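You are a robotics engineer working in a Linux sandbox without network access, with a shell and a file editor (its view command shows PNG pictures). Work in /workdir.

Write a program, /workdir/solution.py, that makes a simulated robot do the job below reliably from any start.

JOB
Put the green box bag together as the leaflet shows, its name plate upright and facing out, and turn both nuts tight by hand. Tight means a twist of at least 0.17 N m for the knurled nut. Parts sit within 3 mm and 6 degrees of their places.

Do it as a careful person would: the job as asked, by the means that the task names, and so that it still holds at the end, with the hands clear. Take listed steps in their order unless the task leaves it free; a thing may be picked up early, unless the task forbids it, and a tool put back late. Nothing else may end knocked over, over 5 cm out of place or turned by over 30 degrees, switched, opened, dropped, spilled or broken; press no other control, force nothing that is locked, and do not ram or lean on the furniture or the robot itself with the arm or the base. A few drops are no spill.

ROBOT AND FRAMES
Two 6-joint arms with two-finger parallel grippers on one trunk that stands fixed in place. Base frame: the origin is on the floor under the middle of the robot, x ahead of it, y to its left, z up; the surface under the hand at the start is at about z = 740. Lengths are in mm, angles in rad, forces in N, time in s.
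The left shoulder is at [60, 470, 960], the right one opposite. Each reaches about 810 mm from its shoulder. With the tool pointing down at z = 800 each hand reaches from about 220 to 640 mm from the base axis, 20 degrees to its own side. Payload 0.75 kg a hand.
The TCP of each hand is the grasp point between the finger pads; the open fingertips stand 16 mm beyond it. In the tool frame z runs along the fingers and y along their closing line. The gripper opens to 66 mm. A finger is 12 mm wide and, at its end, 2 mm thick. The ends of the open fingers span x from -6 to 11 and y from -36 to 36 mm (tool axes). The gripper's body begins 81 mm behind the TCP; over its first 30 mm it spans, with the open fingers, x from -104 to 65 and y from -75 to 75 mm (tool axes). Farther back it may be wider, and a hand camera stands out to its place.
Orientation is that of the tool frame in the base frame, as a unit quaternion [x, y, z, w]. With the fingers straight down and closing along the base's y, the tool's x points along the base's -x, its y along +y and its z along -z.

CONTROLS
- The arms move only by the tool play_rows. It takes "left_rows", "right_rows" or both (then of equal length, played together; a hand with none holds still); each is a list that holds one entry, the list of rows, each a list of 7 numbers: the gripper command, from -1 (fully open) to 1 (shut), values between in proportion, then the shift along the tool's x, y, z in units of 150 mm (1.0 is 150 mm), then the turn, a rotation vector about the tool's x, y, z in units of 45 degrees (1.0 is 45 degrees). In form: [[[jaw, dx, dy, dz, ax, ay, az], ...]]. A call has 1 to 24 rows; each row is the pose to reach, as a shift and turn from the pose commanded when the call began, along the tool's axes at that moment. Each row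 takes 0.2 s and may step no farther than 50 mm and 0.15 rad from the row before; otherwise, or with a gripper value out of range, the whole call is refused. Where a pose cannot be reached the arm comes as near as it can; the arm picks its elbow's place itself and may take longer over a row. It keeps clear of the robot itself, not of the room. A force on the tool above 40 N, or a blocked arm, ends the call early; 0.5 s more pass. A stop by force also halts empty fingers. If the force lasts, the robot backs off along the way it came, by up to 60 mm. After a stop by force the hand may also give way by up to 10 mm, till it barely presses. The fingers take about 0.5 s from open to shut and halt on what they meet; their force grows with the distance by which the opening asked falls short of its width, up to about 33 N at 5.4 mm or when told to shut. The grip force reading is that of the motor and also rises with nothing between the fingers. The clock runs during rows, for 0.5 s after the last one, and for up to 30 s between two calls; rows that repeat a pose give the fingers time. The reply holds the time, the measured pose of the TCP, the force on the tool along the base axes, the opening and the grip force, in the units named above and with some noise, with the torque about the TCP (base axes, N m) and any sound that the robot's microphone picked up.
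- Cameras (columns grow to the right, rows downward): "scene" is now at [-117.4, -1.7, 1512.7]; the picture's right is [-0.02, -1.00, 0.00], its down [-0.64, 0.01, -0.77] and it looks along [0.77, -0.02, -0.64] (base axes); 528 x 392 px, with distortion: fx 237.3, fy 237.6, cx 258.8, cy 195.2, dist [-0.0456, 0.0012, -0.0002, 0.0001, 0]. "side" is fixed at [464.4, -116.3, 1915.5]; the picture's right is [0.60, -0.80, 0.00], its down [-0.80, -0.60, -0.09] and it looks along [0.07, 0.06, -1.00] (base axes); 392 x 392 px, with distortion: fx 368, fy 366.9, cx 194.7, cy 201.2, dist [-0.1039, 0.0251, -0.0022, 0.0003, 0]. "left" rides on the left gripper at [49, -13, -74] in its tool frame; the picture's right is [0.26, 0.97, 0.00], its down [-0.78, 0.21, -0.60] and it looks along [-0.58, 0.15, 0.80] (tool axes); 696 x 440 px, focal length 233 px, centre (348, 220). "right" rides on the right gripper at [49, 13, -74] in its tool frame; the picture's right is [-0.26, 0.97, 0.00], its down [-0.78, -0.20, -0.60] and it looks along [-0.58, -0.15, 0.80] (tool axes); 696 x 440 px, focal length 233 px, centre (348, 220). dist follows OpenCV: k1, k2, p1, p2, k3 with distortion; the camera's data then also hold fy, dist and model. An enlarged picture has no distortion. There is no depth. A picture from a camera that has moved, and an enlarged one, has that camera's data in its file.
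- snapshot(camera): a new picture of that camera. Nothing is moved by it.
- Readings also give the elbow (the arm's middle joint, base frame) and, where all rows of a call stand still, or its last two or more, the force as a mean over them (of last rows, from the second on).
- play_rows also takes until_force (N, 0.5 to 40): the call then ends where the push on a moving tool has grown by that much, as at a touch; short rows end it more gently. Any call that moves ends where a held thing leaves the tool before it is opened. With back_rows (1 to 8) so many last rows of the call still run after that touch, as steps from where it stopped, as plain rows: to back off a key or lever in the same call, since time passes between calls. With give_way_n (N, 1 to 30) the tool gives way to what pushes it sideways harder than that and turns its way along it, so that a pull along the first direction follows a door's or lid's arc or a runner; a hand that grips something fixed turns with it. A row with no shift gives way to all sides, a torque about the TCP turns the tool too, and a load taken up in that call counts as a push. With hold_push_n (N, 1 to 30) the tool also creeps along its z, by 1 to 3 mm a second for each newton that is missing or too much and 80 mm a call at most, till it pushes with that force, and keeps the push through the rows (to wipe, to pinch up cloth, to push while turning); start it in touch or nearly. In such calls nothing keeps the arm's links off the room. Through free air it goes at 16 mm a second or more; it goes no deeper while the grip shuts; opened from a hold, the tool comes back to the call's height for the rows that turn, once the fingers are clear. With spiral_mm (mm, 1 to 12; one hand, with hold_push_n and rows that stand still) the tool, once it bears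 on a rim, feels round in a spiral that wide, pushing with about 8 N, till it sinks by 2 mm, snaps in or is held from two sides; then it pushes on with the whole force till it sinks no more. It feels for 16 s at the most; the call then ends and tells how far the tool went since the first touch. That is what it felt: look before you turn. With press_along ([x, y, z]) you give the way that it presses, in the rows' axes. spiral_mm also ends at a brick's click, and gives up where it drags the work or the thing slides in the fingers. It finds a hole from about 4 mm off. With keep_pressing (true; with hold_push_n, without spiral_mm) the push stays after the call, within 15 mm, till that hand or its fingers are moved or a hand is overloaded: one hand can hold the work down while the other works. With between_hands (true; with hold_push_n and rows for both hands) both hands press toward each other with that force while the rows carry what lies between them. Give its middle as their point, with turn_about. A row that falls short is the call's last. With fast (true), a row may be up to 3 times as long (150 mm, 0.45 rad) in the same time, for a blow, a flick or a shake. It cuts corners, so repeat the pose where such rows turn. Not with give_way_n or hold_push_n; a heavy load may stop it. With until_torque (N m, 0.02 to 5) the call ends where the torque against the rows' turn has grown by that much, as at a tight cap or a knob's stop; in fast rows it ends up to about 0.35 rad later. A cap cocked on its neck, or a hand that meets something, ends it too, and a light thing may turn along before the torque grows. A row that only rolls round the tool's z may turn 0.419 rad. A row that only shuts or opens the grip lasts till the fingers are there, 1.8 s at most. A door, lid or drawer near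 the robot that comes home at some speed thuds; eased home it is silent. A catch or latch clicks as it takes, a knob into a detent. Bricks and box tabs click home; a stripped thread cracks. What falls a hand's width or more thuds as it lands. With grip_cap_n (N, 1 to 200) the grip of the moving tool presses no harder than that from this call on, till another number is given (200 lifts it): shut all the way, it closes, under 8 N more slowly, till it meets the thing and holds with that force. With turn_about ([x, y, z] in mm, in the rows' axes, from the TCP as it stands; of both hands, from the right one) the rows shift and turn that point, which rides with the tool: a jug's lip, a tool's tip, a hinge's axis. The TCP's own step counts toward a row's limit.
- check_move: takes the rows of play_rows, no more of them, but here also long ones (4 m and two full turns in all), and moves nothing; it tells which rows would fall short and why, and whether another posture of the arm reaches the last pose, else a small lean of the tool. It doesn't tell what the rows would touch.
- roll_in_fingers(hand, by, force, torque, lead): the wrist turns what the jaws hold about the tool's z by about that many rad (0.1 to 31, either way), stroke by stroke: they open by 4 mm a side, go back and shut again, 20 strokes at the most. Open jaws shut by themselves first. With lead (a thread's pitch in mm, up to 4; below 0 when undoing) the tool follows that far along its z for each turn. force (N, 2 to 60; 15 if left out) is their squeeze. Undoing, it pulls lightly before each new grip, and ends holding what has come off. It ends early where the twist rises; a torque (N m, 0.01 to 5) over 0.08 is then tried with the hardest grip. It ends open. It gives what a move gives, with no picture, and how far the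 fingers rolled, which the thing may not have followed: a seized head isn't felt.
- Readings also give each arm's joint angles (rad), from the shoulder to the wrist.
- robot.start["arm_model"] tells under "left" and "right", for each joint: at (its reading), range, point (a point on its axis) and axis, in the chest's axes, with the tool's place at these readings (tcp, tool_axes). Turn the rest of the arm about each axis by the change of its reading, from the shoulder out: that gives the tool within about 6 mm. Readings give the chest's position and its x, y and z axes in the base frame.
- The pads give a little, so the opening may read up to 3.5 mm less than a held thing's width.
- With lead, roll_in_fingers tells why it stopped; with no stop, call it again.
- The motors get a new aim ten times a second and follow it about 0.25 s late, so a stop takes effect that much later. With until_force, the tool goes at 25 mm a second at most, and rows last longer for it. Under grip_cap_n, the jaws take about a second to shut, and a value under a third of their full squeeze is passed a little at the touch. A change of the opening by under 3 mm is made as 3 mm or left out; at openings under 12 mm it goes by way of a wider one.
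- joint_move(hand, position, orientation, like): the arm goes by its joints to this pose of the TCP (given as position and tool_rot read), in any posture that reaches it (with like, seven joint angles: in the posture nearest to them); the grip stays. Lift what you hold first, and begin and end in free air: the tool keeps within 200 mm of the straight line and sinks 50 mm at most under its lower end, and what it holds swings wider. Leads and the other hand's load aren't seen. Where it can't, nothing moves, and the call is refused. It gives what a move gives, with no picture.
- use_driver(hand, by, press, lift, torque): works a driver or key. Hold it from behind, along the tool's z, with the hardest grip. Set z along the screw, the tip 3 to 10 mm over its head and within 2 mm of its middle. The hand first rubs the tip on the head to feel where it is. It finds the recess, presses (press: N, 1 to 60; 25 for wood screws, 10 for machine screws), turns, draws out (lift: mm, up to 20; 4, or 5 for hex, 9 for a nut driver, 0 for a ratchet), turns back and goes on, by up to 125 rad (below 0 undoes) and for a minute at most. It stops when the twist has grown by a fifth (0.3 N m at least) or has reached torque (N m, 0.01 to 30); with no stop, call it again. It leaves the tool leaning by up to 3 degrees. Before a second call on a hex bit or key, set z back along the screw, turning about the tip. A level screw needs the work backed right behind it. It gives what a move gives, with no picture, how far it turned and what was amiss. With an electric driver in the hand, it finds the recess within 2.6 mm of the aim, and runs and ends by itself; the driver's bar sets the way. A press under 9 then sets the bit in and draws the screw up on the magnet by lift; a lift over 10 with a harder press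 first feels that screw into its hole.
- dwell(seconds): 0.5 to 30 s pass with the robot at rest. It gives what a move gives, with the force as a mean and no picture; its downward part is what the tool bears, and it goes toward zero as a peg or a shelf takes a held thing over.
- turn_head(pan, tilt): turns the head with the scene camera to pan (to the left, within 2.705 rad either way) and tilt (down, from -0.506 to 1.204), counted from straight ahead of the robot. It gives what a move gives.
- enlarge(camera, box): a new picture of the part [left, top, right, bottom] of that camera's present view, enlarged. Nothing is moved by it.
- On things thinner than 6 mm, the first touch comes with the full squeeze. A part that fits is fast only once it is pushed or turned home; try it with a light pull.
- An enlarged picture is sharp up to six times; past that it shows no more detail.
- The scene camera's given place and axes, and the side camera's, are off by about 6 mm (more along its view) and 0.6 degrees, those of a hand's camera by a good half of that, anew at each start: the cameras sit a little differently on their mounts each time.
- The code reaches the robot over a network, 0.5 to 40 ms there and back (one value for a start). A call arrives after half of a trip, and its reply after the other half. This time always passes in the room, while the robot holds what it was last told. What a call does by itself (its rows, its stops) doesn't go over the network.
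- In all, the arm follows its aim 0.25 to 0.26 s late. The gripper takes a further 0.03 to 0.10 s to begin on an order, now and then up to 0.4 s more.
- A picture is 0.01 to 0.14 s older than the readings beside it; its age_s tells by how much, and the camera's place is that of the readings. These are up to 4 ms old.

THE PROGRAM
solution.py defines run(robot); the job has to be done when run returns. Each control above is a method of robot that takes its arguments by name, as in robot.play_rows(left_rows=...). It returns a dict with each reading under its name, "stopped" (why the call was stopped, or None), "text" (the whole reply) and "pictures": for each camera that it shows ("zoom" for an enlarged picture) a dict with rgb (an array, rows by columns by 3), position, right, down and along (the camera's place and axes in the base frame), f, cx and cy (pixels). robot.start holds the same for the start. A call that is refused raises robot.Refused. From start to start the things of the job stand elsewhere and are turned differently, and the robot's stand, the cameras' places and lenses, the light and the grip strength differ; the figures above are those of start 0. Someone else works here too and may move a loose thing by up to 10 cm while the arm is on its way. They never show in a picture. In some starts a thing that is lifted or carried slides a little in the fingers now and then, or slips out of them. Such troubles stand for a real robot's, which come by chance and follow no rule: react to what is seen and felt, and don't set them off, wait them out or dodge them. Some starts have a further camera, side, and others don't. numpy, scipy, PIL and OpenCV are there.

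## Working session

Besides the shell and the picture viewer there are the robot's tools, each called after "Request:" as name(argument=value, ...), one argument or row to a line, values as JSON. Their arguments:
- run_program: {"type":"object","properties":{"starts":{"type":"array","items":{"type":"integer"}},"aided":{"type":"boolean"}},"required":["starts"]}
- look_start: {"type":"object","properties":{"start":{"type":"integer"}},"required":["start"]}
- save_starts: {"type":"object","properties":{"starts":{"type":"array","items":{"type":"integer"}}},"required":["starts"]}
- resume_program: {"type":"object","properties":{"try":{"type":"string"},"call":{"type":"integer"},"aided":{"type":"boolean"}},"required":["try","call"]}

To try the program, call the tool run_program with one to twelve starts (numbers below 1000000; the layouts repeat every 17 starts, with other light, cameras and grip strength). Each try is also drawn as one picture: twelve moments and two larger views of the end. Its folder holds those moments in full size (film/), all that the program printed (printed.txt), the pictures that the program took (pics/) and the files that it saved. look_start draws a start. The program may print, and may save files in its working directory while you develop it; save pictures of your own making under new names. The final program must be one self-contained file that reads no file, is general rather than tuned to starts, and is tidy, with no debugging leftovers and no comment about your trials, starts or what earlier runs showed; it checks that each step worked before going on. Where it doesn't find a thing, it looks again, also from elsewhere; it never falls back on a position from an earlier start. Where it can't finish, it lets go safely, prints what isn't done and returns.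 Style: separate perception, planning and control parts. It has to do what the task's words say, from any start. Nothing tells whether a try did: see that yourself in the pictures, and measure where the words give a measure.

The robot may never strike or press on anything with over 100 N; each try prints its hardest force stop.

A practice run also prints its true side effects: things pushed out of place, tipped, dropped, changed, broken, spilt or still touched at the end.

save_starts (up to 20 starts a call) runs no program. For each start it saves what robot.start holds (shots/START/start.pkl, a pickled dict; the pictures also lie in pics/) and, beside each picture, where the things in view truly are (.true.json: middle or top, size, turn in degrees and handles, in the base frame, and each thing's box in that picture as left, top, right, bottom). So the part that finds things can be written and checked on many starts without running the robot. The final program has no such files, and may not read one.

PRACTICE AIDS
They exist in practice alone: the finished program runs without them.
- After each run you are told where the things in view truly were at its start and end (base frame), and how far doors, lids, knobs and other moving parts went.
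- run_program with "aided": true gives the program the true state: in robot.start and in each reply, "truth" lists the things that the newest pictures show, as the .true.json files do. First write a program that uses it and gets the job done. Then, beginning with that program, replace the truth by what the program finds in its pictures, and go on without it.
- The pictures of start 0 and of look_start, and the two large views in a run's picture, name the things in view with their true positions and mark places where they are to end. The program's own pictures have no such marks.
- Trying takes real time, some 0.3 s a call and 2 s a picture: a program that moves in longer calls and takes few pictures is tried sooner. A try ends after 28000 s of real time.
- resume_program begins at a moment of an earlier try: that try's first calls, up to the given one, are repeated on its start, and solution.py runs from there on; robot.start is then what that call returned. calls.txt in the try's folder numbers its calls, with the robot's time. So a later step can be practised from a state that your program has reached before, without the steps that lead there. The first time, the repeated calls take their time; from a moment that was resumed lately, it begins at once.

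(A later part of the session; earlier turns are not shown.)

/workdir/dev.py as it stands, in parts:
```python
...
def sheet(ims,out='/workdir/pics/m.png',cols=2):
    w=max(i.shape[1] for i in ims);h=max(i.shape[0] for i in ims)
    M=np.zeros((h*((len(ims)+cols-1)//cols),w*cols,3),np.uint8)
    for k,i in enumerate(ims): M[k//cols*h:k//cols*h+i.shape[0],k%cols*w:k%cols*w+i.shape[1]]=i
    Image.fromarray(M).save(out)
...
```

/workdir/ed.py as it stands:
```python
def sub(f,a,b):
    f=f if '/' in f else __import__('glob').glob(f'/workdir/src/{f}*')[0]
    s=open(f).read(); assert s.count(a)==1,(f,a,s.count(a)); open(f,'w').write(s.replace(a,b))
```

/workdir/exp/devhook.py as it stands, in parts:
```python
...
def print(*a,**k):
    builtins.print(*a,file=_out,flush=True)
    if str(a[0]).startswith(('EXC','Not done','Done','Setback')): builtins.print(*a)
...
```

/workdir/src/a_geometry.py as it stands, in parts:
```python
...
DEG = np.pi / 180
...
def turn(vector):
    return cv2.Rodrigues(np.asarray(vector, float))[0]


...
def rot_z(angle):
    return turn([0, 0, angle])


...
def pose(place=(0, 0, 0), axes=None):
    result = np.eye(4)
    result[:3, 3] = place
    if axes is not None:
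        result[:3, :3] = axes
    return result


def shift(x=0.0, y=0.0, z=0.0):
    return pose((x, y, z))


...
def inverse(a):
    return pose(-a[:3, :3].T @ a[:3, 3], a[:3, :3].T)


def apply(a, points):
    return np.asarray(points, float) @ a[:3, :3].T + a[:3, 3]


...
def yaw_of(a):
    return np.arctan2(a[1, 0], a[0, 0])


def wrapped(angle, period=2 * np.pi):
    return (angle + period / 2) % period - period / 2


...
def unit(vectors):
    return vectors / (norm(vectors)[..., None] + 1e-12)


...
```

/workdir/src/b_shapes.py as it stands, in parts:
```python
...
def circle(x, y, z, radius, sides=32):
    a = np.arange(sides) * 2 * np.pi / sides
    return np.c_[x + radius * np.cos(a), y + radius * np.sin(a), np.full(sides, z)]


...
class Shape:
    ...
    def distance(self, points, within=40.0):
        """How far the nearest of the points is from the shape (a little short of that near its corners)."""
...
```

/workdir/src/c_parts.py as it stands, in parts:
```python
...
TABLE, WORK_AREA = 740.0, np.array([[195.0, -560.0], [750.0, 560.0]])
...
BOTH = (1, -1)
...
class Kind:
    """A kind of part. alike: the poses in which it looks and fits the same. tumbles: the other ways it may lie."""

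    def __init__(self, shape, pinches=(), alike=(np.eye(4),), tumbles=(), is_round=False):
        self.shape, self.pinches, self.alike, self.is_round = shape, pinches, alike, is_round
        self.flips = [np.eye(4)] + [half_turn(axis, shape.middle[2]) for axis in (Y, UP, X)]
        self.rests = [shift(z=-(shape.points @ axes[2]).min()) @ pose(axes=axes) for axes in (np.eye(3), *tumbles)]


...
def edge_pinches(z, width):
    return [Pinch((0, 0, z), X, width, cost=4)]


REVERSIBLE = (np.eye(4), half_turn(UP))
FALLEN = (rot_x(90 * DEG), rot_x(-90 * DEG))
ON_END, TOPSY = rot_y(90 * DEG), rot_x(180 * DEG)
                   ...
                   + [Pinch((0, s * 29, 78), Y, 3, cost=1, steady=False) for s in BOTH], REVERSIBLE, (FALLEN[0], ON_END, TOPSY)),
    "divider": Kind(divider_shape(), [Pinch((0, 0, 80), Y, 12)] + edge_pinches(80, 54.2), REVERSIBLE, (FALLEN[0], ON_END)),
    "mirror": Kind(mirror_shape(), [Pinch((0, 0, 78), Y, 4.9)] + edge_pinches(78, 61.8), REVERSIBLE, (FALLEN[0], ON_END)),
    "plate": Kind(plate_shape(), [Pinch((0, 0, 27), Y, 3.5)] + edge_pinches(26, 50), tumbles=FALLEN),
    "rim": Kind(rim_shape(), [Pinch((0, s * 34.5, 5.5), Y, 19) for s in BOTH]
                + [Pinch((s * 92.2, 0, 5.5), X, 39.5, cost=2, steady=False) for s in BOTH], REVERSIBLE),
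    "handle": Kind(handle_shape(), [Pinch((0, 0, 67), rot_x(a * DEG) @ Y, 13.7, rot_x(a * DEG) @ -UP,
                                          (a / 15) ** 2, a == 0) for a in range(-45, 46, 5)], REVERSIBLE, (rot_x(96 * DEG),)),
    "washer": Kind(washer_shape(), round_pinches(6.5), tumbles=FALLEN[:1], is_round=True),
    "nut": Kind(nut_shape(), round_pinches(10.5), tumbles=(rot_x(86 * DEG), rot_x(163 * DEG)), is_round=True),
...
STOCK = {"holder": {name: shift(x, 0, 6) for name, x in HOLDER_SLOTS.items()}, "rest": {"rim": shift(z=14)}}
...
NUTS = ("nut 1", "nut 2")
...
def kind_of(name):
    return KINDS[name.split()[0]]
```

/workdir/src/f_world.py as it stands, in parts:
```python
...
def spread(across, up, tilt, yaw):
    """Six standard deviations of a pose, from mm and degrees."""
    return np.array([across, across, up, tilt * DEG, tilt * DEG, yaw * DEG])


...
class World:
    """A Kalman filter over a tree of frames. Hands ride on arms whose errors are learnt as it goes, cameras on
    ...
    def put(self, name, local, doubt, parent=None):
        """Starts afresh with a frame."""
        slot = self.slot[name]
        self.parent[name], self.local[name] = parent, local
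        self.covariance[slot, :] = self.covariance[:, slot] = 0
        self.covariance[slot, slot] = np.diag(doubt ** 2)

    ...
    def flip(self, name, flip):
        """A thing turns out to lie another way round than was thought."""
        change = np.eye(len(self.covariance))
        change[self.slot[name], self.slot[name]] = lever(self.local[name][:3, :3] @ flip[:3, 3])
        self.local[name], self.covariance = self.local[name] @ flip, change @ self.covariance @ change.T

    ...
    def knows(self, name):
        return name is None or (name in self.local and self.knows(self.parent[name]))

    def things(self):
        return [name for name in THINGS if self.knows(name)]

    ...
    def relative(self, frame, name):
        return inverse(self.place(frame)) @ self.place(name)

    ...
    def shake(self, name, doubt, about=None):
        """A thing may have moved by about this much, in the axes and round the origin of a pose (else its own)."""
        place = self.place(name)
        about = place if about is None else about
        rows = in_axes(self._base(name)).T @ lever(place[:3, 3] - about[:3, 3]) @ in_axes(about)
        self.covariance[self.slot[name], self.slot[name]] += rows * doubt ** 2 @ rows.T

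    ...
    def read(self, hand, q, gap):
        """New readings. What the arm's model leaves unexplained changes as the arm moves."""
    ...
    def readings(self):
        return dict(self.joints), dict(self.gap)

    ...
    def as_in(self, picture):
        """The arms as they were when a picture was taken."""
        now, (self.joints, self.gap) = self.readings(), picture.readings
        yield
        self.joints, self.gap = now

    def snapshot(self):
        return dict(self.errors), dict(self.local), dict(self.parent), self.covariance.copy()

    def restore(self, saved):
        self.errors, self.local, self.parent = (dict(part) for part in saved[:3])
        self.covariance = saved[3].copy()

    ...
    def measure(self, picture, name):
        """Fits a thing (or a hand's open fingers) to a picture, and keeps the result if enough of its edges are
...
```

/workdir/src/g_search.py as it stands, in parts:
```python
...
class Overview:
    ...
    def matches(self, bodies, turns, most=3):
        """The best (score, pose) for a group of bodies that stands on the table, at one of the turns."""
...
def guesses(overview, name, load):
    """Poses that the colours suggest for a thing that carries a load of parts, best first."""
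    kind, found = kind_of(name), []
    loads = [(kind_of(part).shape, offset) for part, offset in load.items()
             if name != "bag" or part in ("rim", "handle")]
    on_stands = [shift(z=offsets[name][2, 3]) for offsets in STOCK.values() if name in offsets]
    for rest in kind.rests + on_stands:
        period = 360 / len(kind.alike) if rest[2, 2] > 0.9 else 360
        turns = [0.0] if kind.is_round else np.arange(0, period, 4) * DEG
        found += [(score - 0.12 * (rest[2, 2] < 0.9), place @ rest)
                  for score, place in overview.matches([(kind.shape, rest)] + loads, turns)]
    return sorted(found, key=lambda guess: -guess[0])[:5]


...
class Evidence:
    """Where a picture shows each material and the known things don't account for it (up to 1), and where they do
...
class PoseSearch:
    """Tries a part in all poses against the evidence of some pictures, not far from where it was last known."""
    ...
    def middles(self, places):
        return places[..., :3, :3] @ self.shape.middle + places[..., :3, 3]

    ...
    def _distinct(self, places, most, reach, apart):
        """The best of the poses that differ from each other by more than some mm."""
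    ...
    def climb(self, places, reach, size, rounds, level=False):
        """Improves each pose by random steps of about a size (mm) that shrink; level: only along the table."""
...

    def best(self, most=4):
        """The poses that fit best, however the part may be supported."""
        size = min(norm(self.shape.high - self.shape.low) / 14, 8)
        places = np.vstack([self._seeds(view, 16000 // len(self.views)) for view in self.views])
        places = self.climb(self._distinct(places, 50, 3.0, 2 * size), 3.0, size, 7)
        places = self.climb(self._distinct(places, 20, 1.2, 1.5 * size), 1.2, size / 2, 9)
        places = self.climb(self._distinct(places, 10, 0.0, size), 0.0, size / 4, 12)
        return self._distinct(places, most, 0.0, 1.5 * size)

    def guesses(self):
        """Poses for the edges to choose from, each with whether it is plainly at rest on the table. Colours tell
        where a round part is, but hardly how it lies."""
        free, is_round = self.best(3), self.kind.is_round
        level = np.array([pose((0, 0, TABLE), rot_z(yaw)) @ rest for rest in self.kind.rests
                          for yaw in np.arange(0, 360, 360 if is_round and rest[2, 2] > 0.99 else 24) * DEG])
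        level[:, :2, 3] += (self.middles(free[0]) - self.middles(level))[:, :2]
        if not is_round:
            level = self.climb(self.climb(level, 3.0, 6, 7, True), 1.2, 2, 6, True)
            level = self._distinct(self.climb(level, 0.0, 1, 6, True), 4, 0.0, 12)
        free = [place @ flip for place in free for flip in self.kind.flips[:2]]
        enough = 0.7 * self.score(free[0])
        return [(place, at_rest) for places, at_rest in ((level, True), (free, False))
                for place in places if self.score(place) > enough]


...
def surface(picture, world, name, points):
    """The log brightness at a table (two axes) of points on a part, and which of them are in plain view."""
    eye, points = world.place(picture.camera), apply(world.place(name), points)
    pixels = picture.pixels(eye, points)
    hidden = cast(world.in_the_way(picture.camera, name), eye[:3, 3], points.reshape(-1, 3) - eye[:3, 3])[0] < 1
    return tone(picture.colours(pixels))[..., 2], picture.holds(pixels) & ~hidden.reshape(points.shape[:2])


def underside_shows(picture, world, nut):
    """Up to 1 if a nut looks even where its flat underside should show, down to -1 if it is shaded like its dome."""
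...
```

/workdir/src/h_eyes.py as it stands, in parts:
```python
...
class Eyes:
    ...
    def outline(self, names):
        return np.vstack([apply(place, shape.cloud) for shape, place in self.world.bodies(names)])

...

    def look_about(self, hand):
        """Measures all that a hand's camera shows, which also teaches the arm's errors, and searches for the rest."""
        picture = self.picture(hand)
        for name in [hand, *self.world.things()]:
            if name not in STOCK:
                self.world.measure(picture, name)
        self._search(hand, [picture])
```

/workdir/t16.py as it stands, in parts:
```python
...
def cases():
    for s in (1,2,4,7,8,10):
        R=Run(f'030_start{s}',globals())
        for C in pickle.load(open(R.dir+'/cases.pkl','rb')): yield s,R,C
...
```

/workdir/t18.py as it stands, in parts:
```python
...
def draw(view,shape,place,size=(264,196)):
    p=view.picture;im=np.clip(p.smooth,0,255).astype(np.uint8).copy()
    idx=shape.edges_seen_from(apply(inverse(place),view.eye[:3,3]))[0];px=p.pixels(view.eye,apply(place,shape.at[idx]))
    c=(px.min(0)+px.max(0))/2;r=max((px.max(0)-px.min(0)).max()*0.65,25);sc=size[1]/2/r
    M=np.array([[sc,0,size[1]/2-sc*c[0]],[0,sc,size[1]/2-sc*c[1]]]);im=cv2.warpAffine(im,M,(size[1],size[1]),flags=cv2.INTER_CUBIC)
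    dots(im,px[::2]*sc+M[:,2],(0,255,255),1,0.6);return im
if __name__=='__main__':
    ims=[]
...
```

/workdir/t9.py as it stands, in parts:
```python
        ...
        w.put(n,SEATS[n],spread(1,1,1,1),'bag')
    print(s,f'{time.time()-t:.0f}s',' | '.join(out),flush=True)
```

```bash
cd /workdir && python3 t19.py 3 mirror plate divider rim handle lining
```

```text
1 mirror true 90 8 5s R90 y105 e1.00 r0.36 | R90 y109 e1.00 r0.36 | f90 y104 e1.00 r0.37 | f90 y-72 e1.00 r0.36
1 plate true 0 8 3s R0 y77 e0.95 r1.13 | R0 y-103 e0.94 r1.08 | f0 y77 e0.97 r1.15 | f180 y-103 e0.97 r1.18
1 divider 1 true 90 6 3s R90 y26 e0.96 r1.93 | R90 y-154 e0.95 r1.94 | f90 y26 e0.97 r1.96 | f90 y26 e0.97 r1.96
1 divider 2 true 90 6 3s R90 y-157 e0.94 r2.82 | R90 y23 e0.94 r2.76 | f90 y-157 e0.96 r2.82 | f90 y23 e0.96 r2.75
1 rim true 0 7 4s f180 y89 e0.99 r2.64 | f0 y-91 e0.98 r2.60 | f180 y89 e0.98 r2.52 | f0 y-91 e0.98 r2.52
1 handle true 0 4 3s R0 y-52 e0.95 r1.56 | f0 y-52 e0.96 r1.65 | f0 y-52 e0.96 r1.61 | f0 y-53 e0.96 r1.35
1 lining true 90 9 3s R90 y93 e0.99 r1.07 | f90 y93 e0.99 r1.09 | f90 y93 e0.99 r1.09 | R90 y-87 e0.85 r1.06
2 mirror true 6 6 4s f174 y87 e0.97 r0.34 | f6 y-93 e0.98 r0.32 | f174 y-92 e0.97 r0.33 | f6 y88 e0.97 r0.33
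2 plate true 1 8 3s R0 y88 e0.94 r1.00 | R0 y-92 e0.94 r0.94 | f1 y88 e0.98 r1.00 | f1 y88 e0.97 r1.01
2 divider 1 true 90 6 3s R90 y13 e0.98 r2.88 | R90 y-167 e0.97 r2.88 | f90 y-168 e0.99 r2.89 | f90 y12 e0.99 r2.82
2 rim true 5 6 4s f175 y-74 e0.93 r2.59 | f175 y-74 e0.93 r2.55 | R5 y105 e0.88 r2.21 | f175 y-74 e0.92 r2.35
2 handle true 96 3 3s R95 y-104 e0.93 r1.34 | f95 y-104 e0.93 r1.34 | f95 y-104 e0.93 r1.30
2 lining true 0 9 2s R1 y85 e0.95 r1.06 | R1 y85 e0.96 r1.04 | f175 y-95 e0.81 r0.97 | f4 y85 e0.71 r1.06
4 mirror true 4 7 4s f4 y-99 e0.94 r0.20 | f176 y81 e0.94 r0.20 | R1 y-99 e0.85 r0.22 | f176 y-99 e0.91 r0.19
4 plate true 7 5 3s R0 y-99 e0.95 r0.70 | R0 y81 e0.94 r0.77 | f96 y82 e0.63 r0.26 | f78 y81 e0.60 r0.02
4 divider 1 true 90 6 3s R90 y76 e0.96 r2.63 | R90 y-104 e0.94 r2.71 | f90 y76 e0.96 r2.67 | f90 y-103 e0.95 r2.73
4 divider 2 true 90 9 4s f90 y-8 e0.97 r2.86 | f90 y-8 e0.98 r2.80 | f90 y172 e0.97 r2.86 | f90 y172 e0.96 r2.86
4 rim true 0 6 3s R0 y-84 e0.98 r2.57 | f180 y96 e0.99 r2.79 | f180 y96 e0.99 r2.74 | f0 y-84 e0.98 r2.61
4 handle true 2 4 3s R1 y83 e0.88 r0.99 | f2 y83 e0.91 r1.08 | f2 y83 e0.90 r1.09 | f2 y83 e0.89 r0.93
4 lining true 0 7 5s R0 y36 e0.94 r1.42 | R90 y-140 e0.37 r1.58 | R90 y-138 e0.36 r1.57 | f59 y-143 e0.36 r1.91
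7 divider 1 true 90 8 4s R90 y-60 e0.91 r2.63 | R90 y120 e0.91 r2.67 | f89 y120 e0.92 r2.72 | f89 y120 e0.92 r2.72
7 divider 2 true 90 6 3s R90 y10 e0.82 r1.41 | R90 y11 e0.81 r1.48 | f90 y-176 e0.82 r1.56 | f90 y36 e0.83 r1.48
7 rim true 6 7 4s f174 y89 e0.99 r2.23 | R5 y89 e0.94 r2.02 | f175 y-91 e0.97 r2.31 | f175 y-91 e0.97 r2.27
7 handle true 102 3 3s f103 y0 e0.97 r1.23 | f103 y0 e0.97 r1.23 | R98 y-1 e0.82 r1.18
7 lining true 75 8 4s f75 y88 e0.94 r1.65 | f105 y-92 e0.91 r1.86 | R89 y88 e0.62 r1.55 | f89 y-92 e0.62 r1.81
8 mirror true 0 6 4s R0 y-90 e0.98 r0.29 | f0 y-90 e0.94 r0.26 | f180 y90 e0.93 r0.25 | f89 y-173 e0.50 r0.15
8 plate true 58 10 4s f59 y-62 e0.99 r1.86 | f121 y118 e0.99 r1.83 | f59 y-62 e0.98 r1.81 | f108 y119 e0.69 r1.78
8 divider 1 true 90 8 4s R90 y22 e0.95 r2.38 | R90 y-158 e0.95 r2.41 | f89 y22 e0.97 r2.41 | f91 y-158 e0.96 r2.45
8 divider 2 true 90 8 3s R90 y22 e0.96 r2.37 | R90 y-158 e0.95 r2.42 | f89 y22 e0.98 r2.42 | f91 y-158 e0.97 r2.43
8 rim true 0 7 4s R0 y-79 e0.98 r2.60 | f180 y101 e0.99 r2.76 | f180 y101 e0.99 r2.77 | f180 y101 e0.99 r2.73
8 handle true 0 4 3s R0 y-93 e0.97 r1.85 | f0 y87 e0.97 r1.76 | f0 y87 e0.97 r1.65 | f0 y87 e0.96 r1.66
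8 lining true 8 8 2s f93 y89 e0.74 r0.63 | R90 y-90 e0.60 r1.01 | f84 y-89 e0.64 r1.01 | f83 y-87 e0.64 r1.00
10 mirror true 106 10 5s f106 y-104 e0.98 r1.12 | f74 y-104 e0.98 r1.09 | f74 y76 e0.98 r1.08 | f106 y76 e0.97 r1.07
10 plate true 1 8 3s R0 y75 e0.90 r1.34 | R0 y-105 e0.91 r1.29 | f1 y74 e0.95 r1.38 | f179 y-105 e0.95 r1.37
10 divider 1 true 84 8 4s f96 y162 e0.92 r2.40 | f96 y162 e0.92 r2.39 | f84 y-18 e0.91 r2.28 | f84 y-18 e0.91 r2.29
10 divider 2 true 90 8 4s R90 y133 e0.96 r2.35 | R90 y-47 e0.95 r2.25 | f90 y133 e0.96 r2.36 | f90 y133 e0.96 r2.31
10 rim true 0 6 3s R0 y41 e1.00 r2.10 | f180 y-139 e1.00 r2.30 | f180 y-139 e1.00 r2.30 | f0 y41 e1.00 r2.10
10 handle true 94 4 3s R95 y-32 e0.87 r1.15 | f94 y-32 e0.90 r1.18 | f94 y-32 e0.90 r1.17 | f89 y-33 e0.77 r1.10
10 lining true 5 7 4s f68 y-86 e0.54 r1.83 | R90 y-83 e0.42 r1.53 | f63 y-86 e0.43 r1.74 | f63 y-85 e0.42 r1.73
```

```bash
cd /workdir && python3 t19.py 3 lining >/dev/null
```

```text
(no output)
```

View /workdir/pics/m.png

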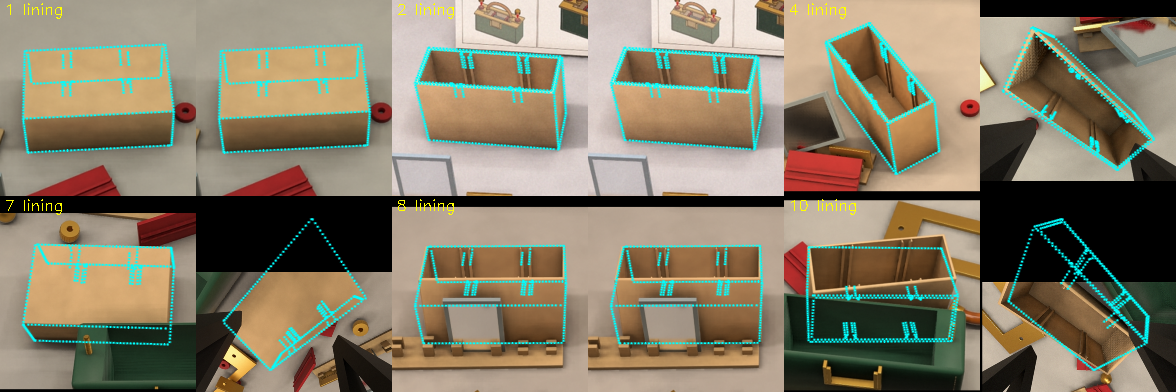

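```bash
cd /workdir && PYTHONPATH=. python3 - <<'E'
from ed import sub
s=open('src/g_search.py').read()
a=s.index('    def guesses(self):');b=s.index('# ====',a)
s=s[:a]+'''    def _at_rest(self, rest, middle):
        """Poses in one of the ways to rest on the table. Colours tell where a round part is, but hardly its turn."""
        yaws = np.arange(0, 360, 360 if self.kind.is_round and is_upright(rest) else 24) * DEG
        places = np.array([pose((0, 0, TABLE), rot_z(yaw)) @ rest for yaw in yaws])
        places[:, :2, 3] += (middle - self.middles(places))[:, :2]
        if self.kind.is_round:
            return places
        places = self.climb(self.climb(places, 3.0, 8, 8, True), 1.2, 2, 6, True)
        return self._distinct(self.climb(places, 0.0, 1, 6, True), 2, 0.0, 12)

    def guesses(self):
        """Poses for the edges to choose from, each with how far it may be off and how much it is favoured."""
        free, is_round = self.best(3), self.kind.is_round
        found = [(place @ flip, spread(2, 2, 4, 4), 0.0) for place in free for flip in self.kind.flips[:2]]
        for rest in self.kind.rests:
            doubt = spread(2, 2, 4, 4) if not is_round else spread(2, 0.2, 0.1, 0.1) if is_upright(rest) else spread(2, 0.5, 4, 8)
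            found += [(place, doubt, 0.05 * is_round) for place in self._at_rest(rest, self.middles(free[0]))]
        return [guess for guess in found if self.score(guess[0]) > 0.55 * self.score(free[0])]


'''+s[b:]
open('src/g_search.py','w').write(s)
sub('a','''def wrapped(''','''def tilt_of(a):
    return np.arccos(np.clip(a[2, 2], -1, 1))


def is_upright(a):
    return tilt_of(a) < 3 * DEG


def wrapped(''')
sub('g','''    on_stands = [shift(z=offsets[name][2, 3]) for offsets in STOCK.values() if name in offsets]
    for rest in kind.rests + on_stands:
        period = 360 / len(kind.alike) if rest[2, 2] > 0.9 else 360
        turns = [0.0] if kind.is_round else np.arange(0, period, 4) * DEG
        found += [(score - 0.12 * (rest[2, 2] < 0.9), place @ rest)
                  for score, place in overview.matches([(kind.shape, rest)] + loads, turns)]
    return sorted(found, key=lambda guess: -guess[0])[:5]
''','''    turns = [0.0] if kind.is_round else np.arange(0, 360 / len(kind.alike), 4) * DEG
    return [place for _, place in overview.matches([(kind.shape, np.eye(4))] + loads, turns)]
''')
sub('g','''    """Poses that the colours suggest for a thing that carries a load of parts, best first."""
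    kind, found = kind_of(name), []
''','''    """Poses that the colours suggest for a thing that stands upright and carries a load of parts, best first."""
    kind = kind_of(name)
''')
sub('c','''    """A kind of part. alike: the poses in which it looks and fits the same. tumbles: the other ways it may lie."""

    def __init__(self, shape, pinches=(), alike=(np.eye(4),), tumbles=(), is_round=False):
        self.shape, self.pinches, self.alike, self.is_round = shape, pinches, alike, is_round
''','''    """A kind of part. alike: the poses in which it looks and fits the same. tumbles: the other ways it may lie.
    A flat part has the same outline however it is flipped."""

    def __init__(self, shape, pinches=(), alike=(np.eye(4),), tumbles=(), is_round=False, is_flat=False):
        self.shape, self.pinches, self.alike, self.is_round, self.is_flat = shape, pinches, alike, is_round, is_flat
''')
s=open('src/c_parts.py').read()
s=s.replace("edge_pinches(80, 54.2), REVERSIBLE, (FALLEN[0], ON_END))","edge_pinches(80, 54.2), REVERSIBLE, (FALLEN[0], ON_END), is_flat=True)")
s=s.replace("edge_pinches(78, 61.8), REVERSIBLE, (FALLEN[0], ON_END))","edge_pinches(78, 61.8), REVERSIBLE, (FALLEN[0], ON_END), is_flat=True)")
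s=s.replace("edge_pinches(26, 50), tumbles=FALLEN)","edge_pinches(26, 50), tumbles=FALLEN, is_flat=True)")
s=s.replace("cost=2, steady=False) for s in BOTH], REVERSIBLE),","cost=2, steady=False) for s in BOTH], REVERSIBLE, is_flat=True),")
s=s.replace("tumbles=FALLEN[:1], is_round=True)","tumbles=FALLEN[:1], is_round=True, is_flat=True)")
open('src/c_parts.py','w').write(s)
sub('h','''    def look_about(self, hand):''','''    def _pose_search(self, name, pictures):
        views = []
        for picture in pictures:
            with self.world.as_in(picture):
                views.append(Evidence(picture, self.world))
        return PoseSearch(name, views, apply(self.world.last_place[name], kind_of(name).shape.middle))

    def likely_spots(self, name, pictures):
        """Where the middle of a lost part may be, the likeliest first."""
        search = self._pose_search(name, pictures)
        places = search.best(3, apart=60)
        return search.middles(places[search.score(places) > 0.1])

    def _fit_guess(self, name, pictures):
        """Fits a part to some pictures; returns the mean share of its edges found, with what else tells on it."""
        world, shares, signs = self.world, [], 0.0
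        for picture in pictures[::-1]:
            with world.as_in(picture):
                shares.append(world.measure(picture, name))
                signs += 0.25 * underside_shows(picture, world, name) if name in NUTS else 0.0
        others = self.outline([thing for thing in world.things() if thing != name] or [name])
        overlap = -kind_of(name).shape.distance(apply(inverse(world.place(name)), others), 0.0)
        return np.mean([share for share in shares if share is not None] or [0]) + signs - 0.1 * max(overlap - 2, 0)

    def identify(self, name, pictures, least):
        """Makes out how a lost part lies from some close pictures; keeps the best fit if it is at least so good."""
        world, kind, search = self.world, kind_of(name), self._pose_search(name, pictures)
        start = world.snapshot()
        best = -np.inf, 0.0, start
        for place, doubt, favour in search.guesses():
            world.restore(start)
            world.put(name, place, np.full(6, 1e-3))
            world.shake(name, doubt, pose(search.middles(place)))
            fit = self._fit_guess(name, pictures)
            merit = fit + favour + 0.2 * search.score(world.place(name)) / len(pictures)
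            best = max(best, (merit, fit, world.snapshot()), key=lambda one: one[0])
        world.restore(best[2] if best[1] >= least else start)
        if world.knows(name) and kind.is_flat:
            turned = (inverse(world.last_place[name]) @ world.place(name) @ kind.flips)[:, :3, :3]
            world.flip(name, kind.flips[np.argmax(np.trace(turned, axis1=1, axis2=2) + 2 * turned[:, 2, 2])])
        return world.knows(name)

    def look_about(self, hand):''')
sub('g','''    def best(self, most=4):
        """The poses that fit best, however the part may be supported."""''','''    def best(self, most, apart=0.0):
        """The poses that fit best, however the part may be supported; they differ by at least so many mm."""''')
sub('g','''        places = self.climb(self._distinct(places, 50, 3.0, 2 * size), 3.0, size, 7)
        places = self.climb(self._distinct(places, 20, 1.2, 1.5 * size), 1.2, size / 2, 9)
        places = self.climb(self._distinct(places, 10, 0.0, size), 0.0, size / 4, 12)
        return self._distinct(places, most, 0.0, 1.5 * size)
''','''        for count, reach, step, rounds in ((50, 3.0, 1, 7), (20, 1.2, 0.5, 9), (10, 0.0, 0.25, 12)):
            places = self.climb(self._distinct(places, count, reach, max((1 + step) * size, apart / 2)), reach, step * size, rounds)
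        return self._distinct(places, most, 0.0, max(1.5 * size, apart))
''')
E
cat > t19.py <<'E'
from t18 import *
def case_eyes(R,C):
    w=World(np.eye(4));w.restore(C['snap']);w.joints=dict(C['joints']);w.gap=dict(C['gap']);w.last_place[C['name']]=C['at']
    e=Eyes.__new__(Eyes);e.world=w
    pics=[R.picture(C['call']+3)];pics[0].readings=w.readings()
    for V in C['views']: p=R.picture(V['call']);p.readings=(V['joints'],V['gap']);pics.append(p)
    return w,e,pics
OUT=[];_fg=Eyes._fit_guess
def fg(s,n,p): r=_fg(s,n,p);OUT.append((r,s.world.place(n)));return r
Eyes._fit_guess=fg
class V_:
    def __init__(s,w,p):
        with w.as_in(p): s.eye=w.place(p.camera);s.picture=p
if __name__=='__main__':
    ims=[]
    for s,R,C in cases():
        n=C['name']
        if n.split()[0] not in sys.argv[2:]: continue
        w,e,pics=case_eyes(R,C);OUT.clear();t=time.time();ok=e.identify(n,pics,0.6);OUT.sort(key=lambda o:-o[0])
        print(s,n,'true',C['truth']['tilt'],'->',round(tilt_of(w.place(n))/DEG) if ok else None,len(OUT),f'{time.time()-t:.0f}s',' | '.join(f"{tilt_of(o[1])/DEG:.0f} y{yaw_of(o[1])/DEG:.0f} e{o[0]:.2f}" for o in OUT[:5]))
        if ok: im=np.hstack([draw(V_(w,p),kind_of(n).shape,w.place(n)) for p in (pics[0],pics[-1])]);cv2.putText(im,f"{s} {n}",(4,14),0,.5,(255,255,0),1);ims.append(im)
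    sheet(ims,cols=int(sys.argv[1]))
E
python3 t19.py 3 lining nut
```

```text
1 nut 1 true 86 -> 86 37 5s 86 y118 e0.90 | 86 y117 e0.90 | 89 y116 e0.87 | 90 y117 e0.85 | 0 y0 e0.79
1 nut 2 true 0 -> 0 37 6s 2 y155 e0.99 | 0 y-0 e0.97 | 85 y-103 e0.76 | 85 y-131 e0.73 | 85 y123 e0.72
1 lining true 90 -> 90 13 3s 90 y93 e0.99 | 90 y93 e0.99 | 90 y93 e0.99 | 90 y-87 e0.85 | 90 y-87 e0.85
2 nut 1 true 86 -> 85 24 4s 85 y35 e0.96 | 85 y-9 e0.96 | 85 y-9 e0.96 | 0 y-0 e0.80 | 35 y90 e0.75
2 nut 2 true 86 -> 85 29 4s 85 y104 e0.91 | 85 y104 e0.90 | 74 y-153 e0.76 | 0 y-0 e0.73 | 33 y-150 e0.72
2 lining true 0 -> 179 14 3s 179 y-95 e0.99 | 0 y85 e0.96 | 1 y85 e0.96 | 179 y-95 e0.96 | 171 y-95 e0.78
4 nut 1 true 0 -> 0 37 6s 0 y0 e0.98 | 3 y-155 e0.97 | 1 y-174 e0.96 | 83 y-67 e0.76 | 84 y-58 e0.73
4 nut 2 true 0 -> None 8 2s 0 y0 e-0.12 | 86 y0 e-0.21 | 160 y-85 e-0.32 | 163 y24 e-0.33 | 86 y72 e-0.35
4 lining true 0 -> 180 8 5s 180 y36 e0.99 | 0 y36 e0.97 | 0 y41 e0.44 | 90 y-139 e0.37 | 59 y-143 e0.36
7 nut 2 true 163 -> 163 36 5s 163 y148 e0.99 | 163 y129 e0.98 | 164 y-176 e0.98 | 163 y-39 e0.97 | 17 y140 e0.97
7 lining true 75 -> 75 10 6s 75 y88 e0.94 | 105 y-92 e0.90 | 105 y-93 e0.90 | 171 y-90 e0.54 | 88 y-96 e0.52
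8 nut 1 true 163 -> 39 37 5s 39 y142 e0.81 | 63 y19 e0.80 | 90 y135 e0.73 | 126 y-63 e0.70 | 56 y119 e0.70
8 nut 2 true 0 -> 0 37 5s 5 y-178 e0.90 | 0 y0 e0.89 | 83 y-74 e0.71 | 83 y45 e0.65 | 83 y-82 e0.65
8 lining true 8 -> 171 12 3s 171 y90 e0.99 | 94 y89 e0.75 | 93 y89 e0.74 | 96 y91 e0.72 | 96 y93 e0.71
10 nut 1 true 86 -> 88 27 4s 88 y121 e0.83 | 89 y122 e0.72 | 88 y127 e0.71 | 100 y90 e0.70 | 0 y-0 e0.66
10 lining true 5 -> 176 9 4s 176 y100 e0.69 | 176 y-80 e0.69 | 68 y-86 e0.54 | 93 y-82 e0.46 | 63 y-86 e0.43
```

```bash
cd /workdir && cat > t20.py <<'E'
from t19 import *
def us(picture, world, nut):
    facing = -unit(world.relative(nut, picture.camera)[:3, 3])[2]
    tones, clear = surface(picture, world, nut, np.array([circle(0, 0, 0, radius) for radius in (6.5, 8, 9.5)]))
    if facing<.25 or clear.mean()<.5: return None
    return round(facing,2),round(float(np.ptp(np.percentile(tones[clear], (20, 80)))),3)
def fg2(s,n,p):
    w=s.world;sh=[];u=[]
    for x in p[::-1]:
        with w.as_in(x): sh.append(w.measure(x,n));u.append(us(x,w,n))
    if any(u): OUT.append((np.mean([a for a in sh if a]+[0]*(not any(sh))),round(tilt_of(w.place(n))/DEG),np.array(sh,float),u))
    return 0
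Eyes._fit_guess=fg2
for s,R,C in cases():
    if C['name'][:3]!='nut': continue
    w,e,pics=case_eyes(R,C);OUT.clear();e.identify(C['name'],pics,0.6);OUT.sort(key=lambda o:-o[0])
    print(s,C['name'],C['truth']['tilt'])
    for o in OUT[:2]+[o for o in OUT if o[1]>140][:3]: print('    ',*o[1:])
E
python3 t20.py
```

```text
1 nut 1 86
     86 [0.98 0.98] [None, (np.float64(0.41), 0.174)]
     86 [0.98 0.97] [None, (np.float64(0.41), 0.169)]
     160 [0.66 0.84] [(np.float64(0.99), 0.5), (np.float64(0.89), 0.501)]
     159 [0.65 0.83] [(np.float64(1.0), 0.501), (np.float64(0.9), 0.522)]
     159 [0.64 0.82] [(np.float64(1.0), 0.47), (np.float64(0.9), 0.472)]
1 nut 2 0
     179 [0.88 0.94] [(np.float64(0.92), 0.277), (np.float64(0.82), 0.386)]
     86 [0.66 0.85] [None, (np.float64(0.52), 0.213)]
     179 [0.88 0.94] [(np.float64(0.92), 0.277), (np.float64(0.82), 0.386)]
     175 [0.49 0.94] [(np.float64(0.95), 0.336), (np.float64(0.83), 0.368)]
     173 [0.47 0.93] [(np.float64(0.89), 0.46), (np.float64(0.86), 0.389)]
2 nut 1 86
     165 [0.51 0.99] [(np.float64(0.75), 0.482), None]
     163 [0.51 0.96] [(np.float64(0.76), 0.422), (np.float64(0.76), 0.432)]
     165 [0.51 0.99] [(np.float64(0.75), 0.482), None]
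     163 [0.51 0.96] [(np.float64(0.76), 0.422), (np.float64(0.76), 0.432)]
     164 [0.53 0.93] [(np.float64(0.79), 0.476), None]
2 nut 2 86
     85 [0.95 0.98] [None, (np.float64(0.3), 0.178)]
     85 [0.94 0.98] [None, (np.float64(0.3), 0.178)]
     159 [0.71 0.76] [(np.float64(1.0), 0.433), (np.float64(0.87), 0.463)]
     159 [0.71 0.74] [(np.float64(0.98), 0.465), (np.float64(0.9), 0.473)]
     162 [0.53 0.82] [(np.float64(0.85), 0.342), (np.float64(0.97), 0.327)]
4 nut 1 0
     177 [0.76 0.94] [(np.float64(0.93), 0.395), (np.float64(0.79), 0.473)]
     84 [0.66 0.85] [None, (np.float64(0.5), 0.283)]
     177 [0.76 0.94] [(np.float64(0.93), 0.395), (np.float64(0.79), 0.473)]
     177 [0.48 0.96] [(np.float64(0.98), 0.474), (np.float64(0.84), 0.541)]
     176 [0.47 0.96] [(np.float64(0.99), 0.443), (np.float64(0.85), 0.52)]
4 nut 2 0
     86 [ nan 0.52] [None, (np.float64(0.54), 0.536)]
     163 [ nan 0.49] [None, (np.float64(0.77), 0.511)]
     163 [ nan 0.49] [None, (np.float64(0.77), 0.511)]
     160 [ nan 0.49] [None, (np.float64(0.74), 0.503)]
7 nut 2 163
     163 [0.94 0.99] [(np.float64(0.87), 0.161), (np.float64(0.86), 0.029)]
     164 [0.93 1.  ] [(np.float64(0.86), 0.164), (np.float64(0.86), 0.028)]
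     163 [0.94 0.99] [(np.float64(0.87), 0.161), (np.float64(0.86), 0.029)]
     164 [0.93 1.  ] [(np.float64(0.86), 0.164), (np.float64(0.86), 0.028)]
     163 [0.93 0.99] [(np.float64(0.87), 0.157), (np.float64(0.86), 0.027)]
8 nut 1 163
     162 [0.91 0.88] [(np.float64(0.98), 0.203), (np.float64(0.74), 0.433)]
     163 [0.89 0.9 ] [(np.float64(0.98), 0.208), (np.float64(0.75), 0.383)]
     162 [0.91 0.88] [(np.float64(0.98), 0.203), (np.float64(0.74), 0.433)]
     163 [0.89 0.9 ] [(np.float64(0.98), 0.208), (np.float64(0.75), 0.383)]
     166 [0.86 0.88] [(np.float64(0.97), 0.199), (np.float64(0.75), 0.367)]
8 nut 2 0
     176 [0.62 0.92] [(np.float64(0.9), 0.359), (np.float64(0.86), 0.361)]
     84 [0.57 0.84] [None, (np.float64(0.46), 0.31)]
     176 [0.62 0.92] [(np.float64(0.9), 0.359), (np.float64(0.86), 0.361)]
     173 [0.48 0.89] [(np.float64(0.98), 0.366), (np.float64(0.87), 0.381)]
     168 [0.49 0.88] [(np.float64(0.94), 0.421), (np.float64(0.92), 0.384)]
10 nut 1 86
     160 [0.57 0.56] [(np.float64(0.99), 0.689), None]
     165 [0.51 0.61] [(np.float64(0.91), 0.615), None]
     160 [0.57 0.56] [(np.float64(0.99), 0.689), None]
     165 [0.51 0.61] [(np.float64(0.91), 0.615), None]
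     164 [0.47 0.56] [(np.float64(0.86), 0.613), (np.float64(0.75), 0.093)]
```

```bash
cd /workdir && sed -i 's/for radius in (6.5, 8, 9.5)\]))/for radius in (1.5, 2.5, 3.7, 5.5, 7)]))/; s/return round(facing,2),round.*/return str((np.median(tones[3:])-np.median(tones[:3],1)).round(2))/' t20.py && python3 t20.py | awk '!s[$0]++'
```

```text
1 nut 1 86
     86 [0.98 0.98] [None, '[1.22 0.97 0.46]']
     86 [0.98 0.97] [None, '[1.22 0.97 0.45]']
     160 [0.66 0.84] ['[-0.16 -0.44 -0.37]', '[-0.45 -0.5  -0.35]']
     159 [0.65 0.83] ['[-0.14 -0.44 -0.29]', '[-0.43 -0.48 -0.33]']
     159 [0.64 0.82] ['[-0.17 -0.45 -0.3 ]', '[-0.47 -0.53 -0.39]']
1 nut 2 0
     179 [0.88 0.94] ['[-0.39 -0.37 -0.29]', '[-0.84 -0.67 -0.37]']
     86 [0.66 0.85] [None, '[-0.04 -0.03 -0.04]']
     175 [0.49 0.94] ['[-0.15 -0.14 -0.16]', '[-0.83 -0.7  -0.4 ]']
     173 [0.47 0.93] ['[-0.16 -0.06 -0.02]', '[-0.85 -0.69 -0.4 ]']
2 nut 1 86
     165 [0.51 0.99] ['[-0.03 -0.    0.07]', None]
     163 [0.51 0.96] ['[-0.01  0.08  0.1 ]', '[-0.56 -0.36 -0.12]']
     164 [0.53 0.93] ['[0.   0.07 0.05]', None]
2 nut 2 86
     85 [0.95 0.98] [None, '[0.97 0.81 0.39]']
     85 [0.94 0.98] [None, '[0.97 0.79 0.41]']
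     159 [0.71 0.76] ['[-0.3  -0.23 -0.28]', '[-0.29 -0.28 -0.27]']
     159 [0.71 0.74] ['[-0.28 -0.21 -0.28]', '[-0.26 -0.27 -0.27]']
     162 [0.53 0.82] ['[-0.52 -0.48 -0.38]', '[-0.44 -0.36 -0.33]']
4 nut 1 0
     177 [0.76 0.94] ['[-0.34 -0.39 -0.4 ]', '[-0.64 -0.55 -0.39]']
     84 [0.66 0.85] [None, '[0.07 0.07 0.01]']
     177 [0.48 0.96] ['[-0.23 -0.21 -0.2 ]', '[-0.68 -0.56 -0.31]']
     176 [0.47 0.96] ['[-0.35 -0.37 -0.43]', '[-0.71 -0.56 -0.33]']
4 nut 2 0
     86 [ nan 0.52] [None, '[ 0.04 -0.03  0.02]']
     163 [ nan 0.49] [None, '[0.12 0.11 0.11]']
     160 [ nan 0.49] [None, '[0.14 0.14 0.14]']
7 nut 2 163
     163 [0.94 0.99] ['[1.48 1.48 1.  ]', '[1.2  1.15 0.87]']
     164 [0.93 1.  ] ['[1.48 1.48 1.02]', '[1.2  1.15 0.87]']
     163 [0.93 0.99] ['[1.49 1.48 1.  ]', '[1.2  1.16 0.86]']
8 nut 1 163
     162 [0.91 0.88] ['[0.17 0.36 0.95]', '[1.22 0.84 0.47]']
     163 [0.89 0.9 ] ['[0.18 0.36 0.93]', '[1.22 0.85 0.48]']
     166 [0.86 0.88] ['[0.24 0.34 0.69]', '[1.19 0.83 0.56]']
8 nut 2 0
     176 [0.62 0.92] ['[-0.49 -0.41 -0.28]', '[-0.82 -0.68 -0.39]']
     84 [0.57 0.84] [None, '[-0.07 -0.06 -0.04]']
     173 [0.48 0.89] ['[-0.51 -0.39 -0.23]', '[-0.79 -0.71 -0.42]']
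     168 [0.49 0.88] ['[-0.67 -0.48 -0.22]', '[-0.72 -0.61 -0.56]']
10 nut 1 86
     160 [0.57 0.56] ['[0.36 0.25 0.05]', None]
     165 [0.51 0.61] ['[-0.11  0.04 -0.02]', None]
     164 [0.47 0.56] ['[-0.08 -0.12 -0.15]', '[0. 0. 0.]']
```

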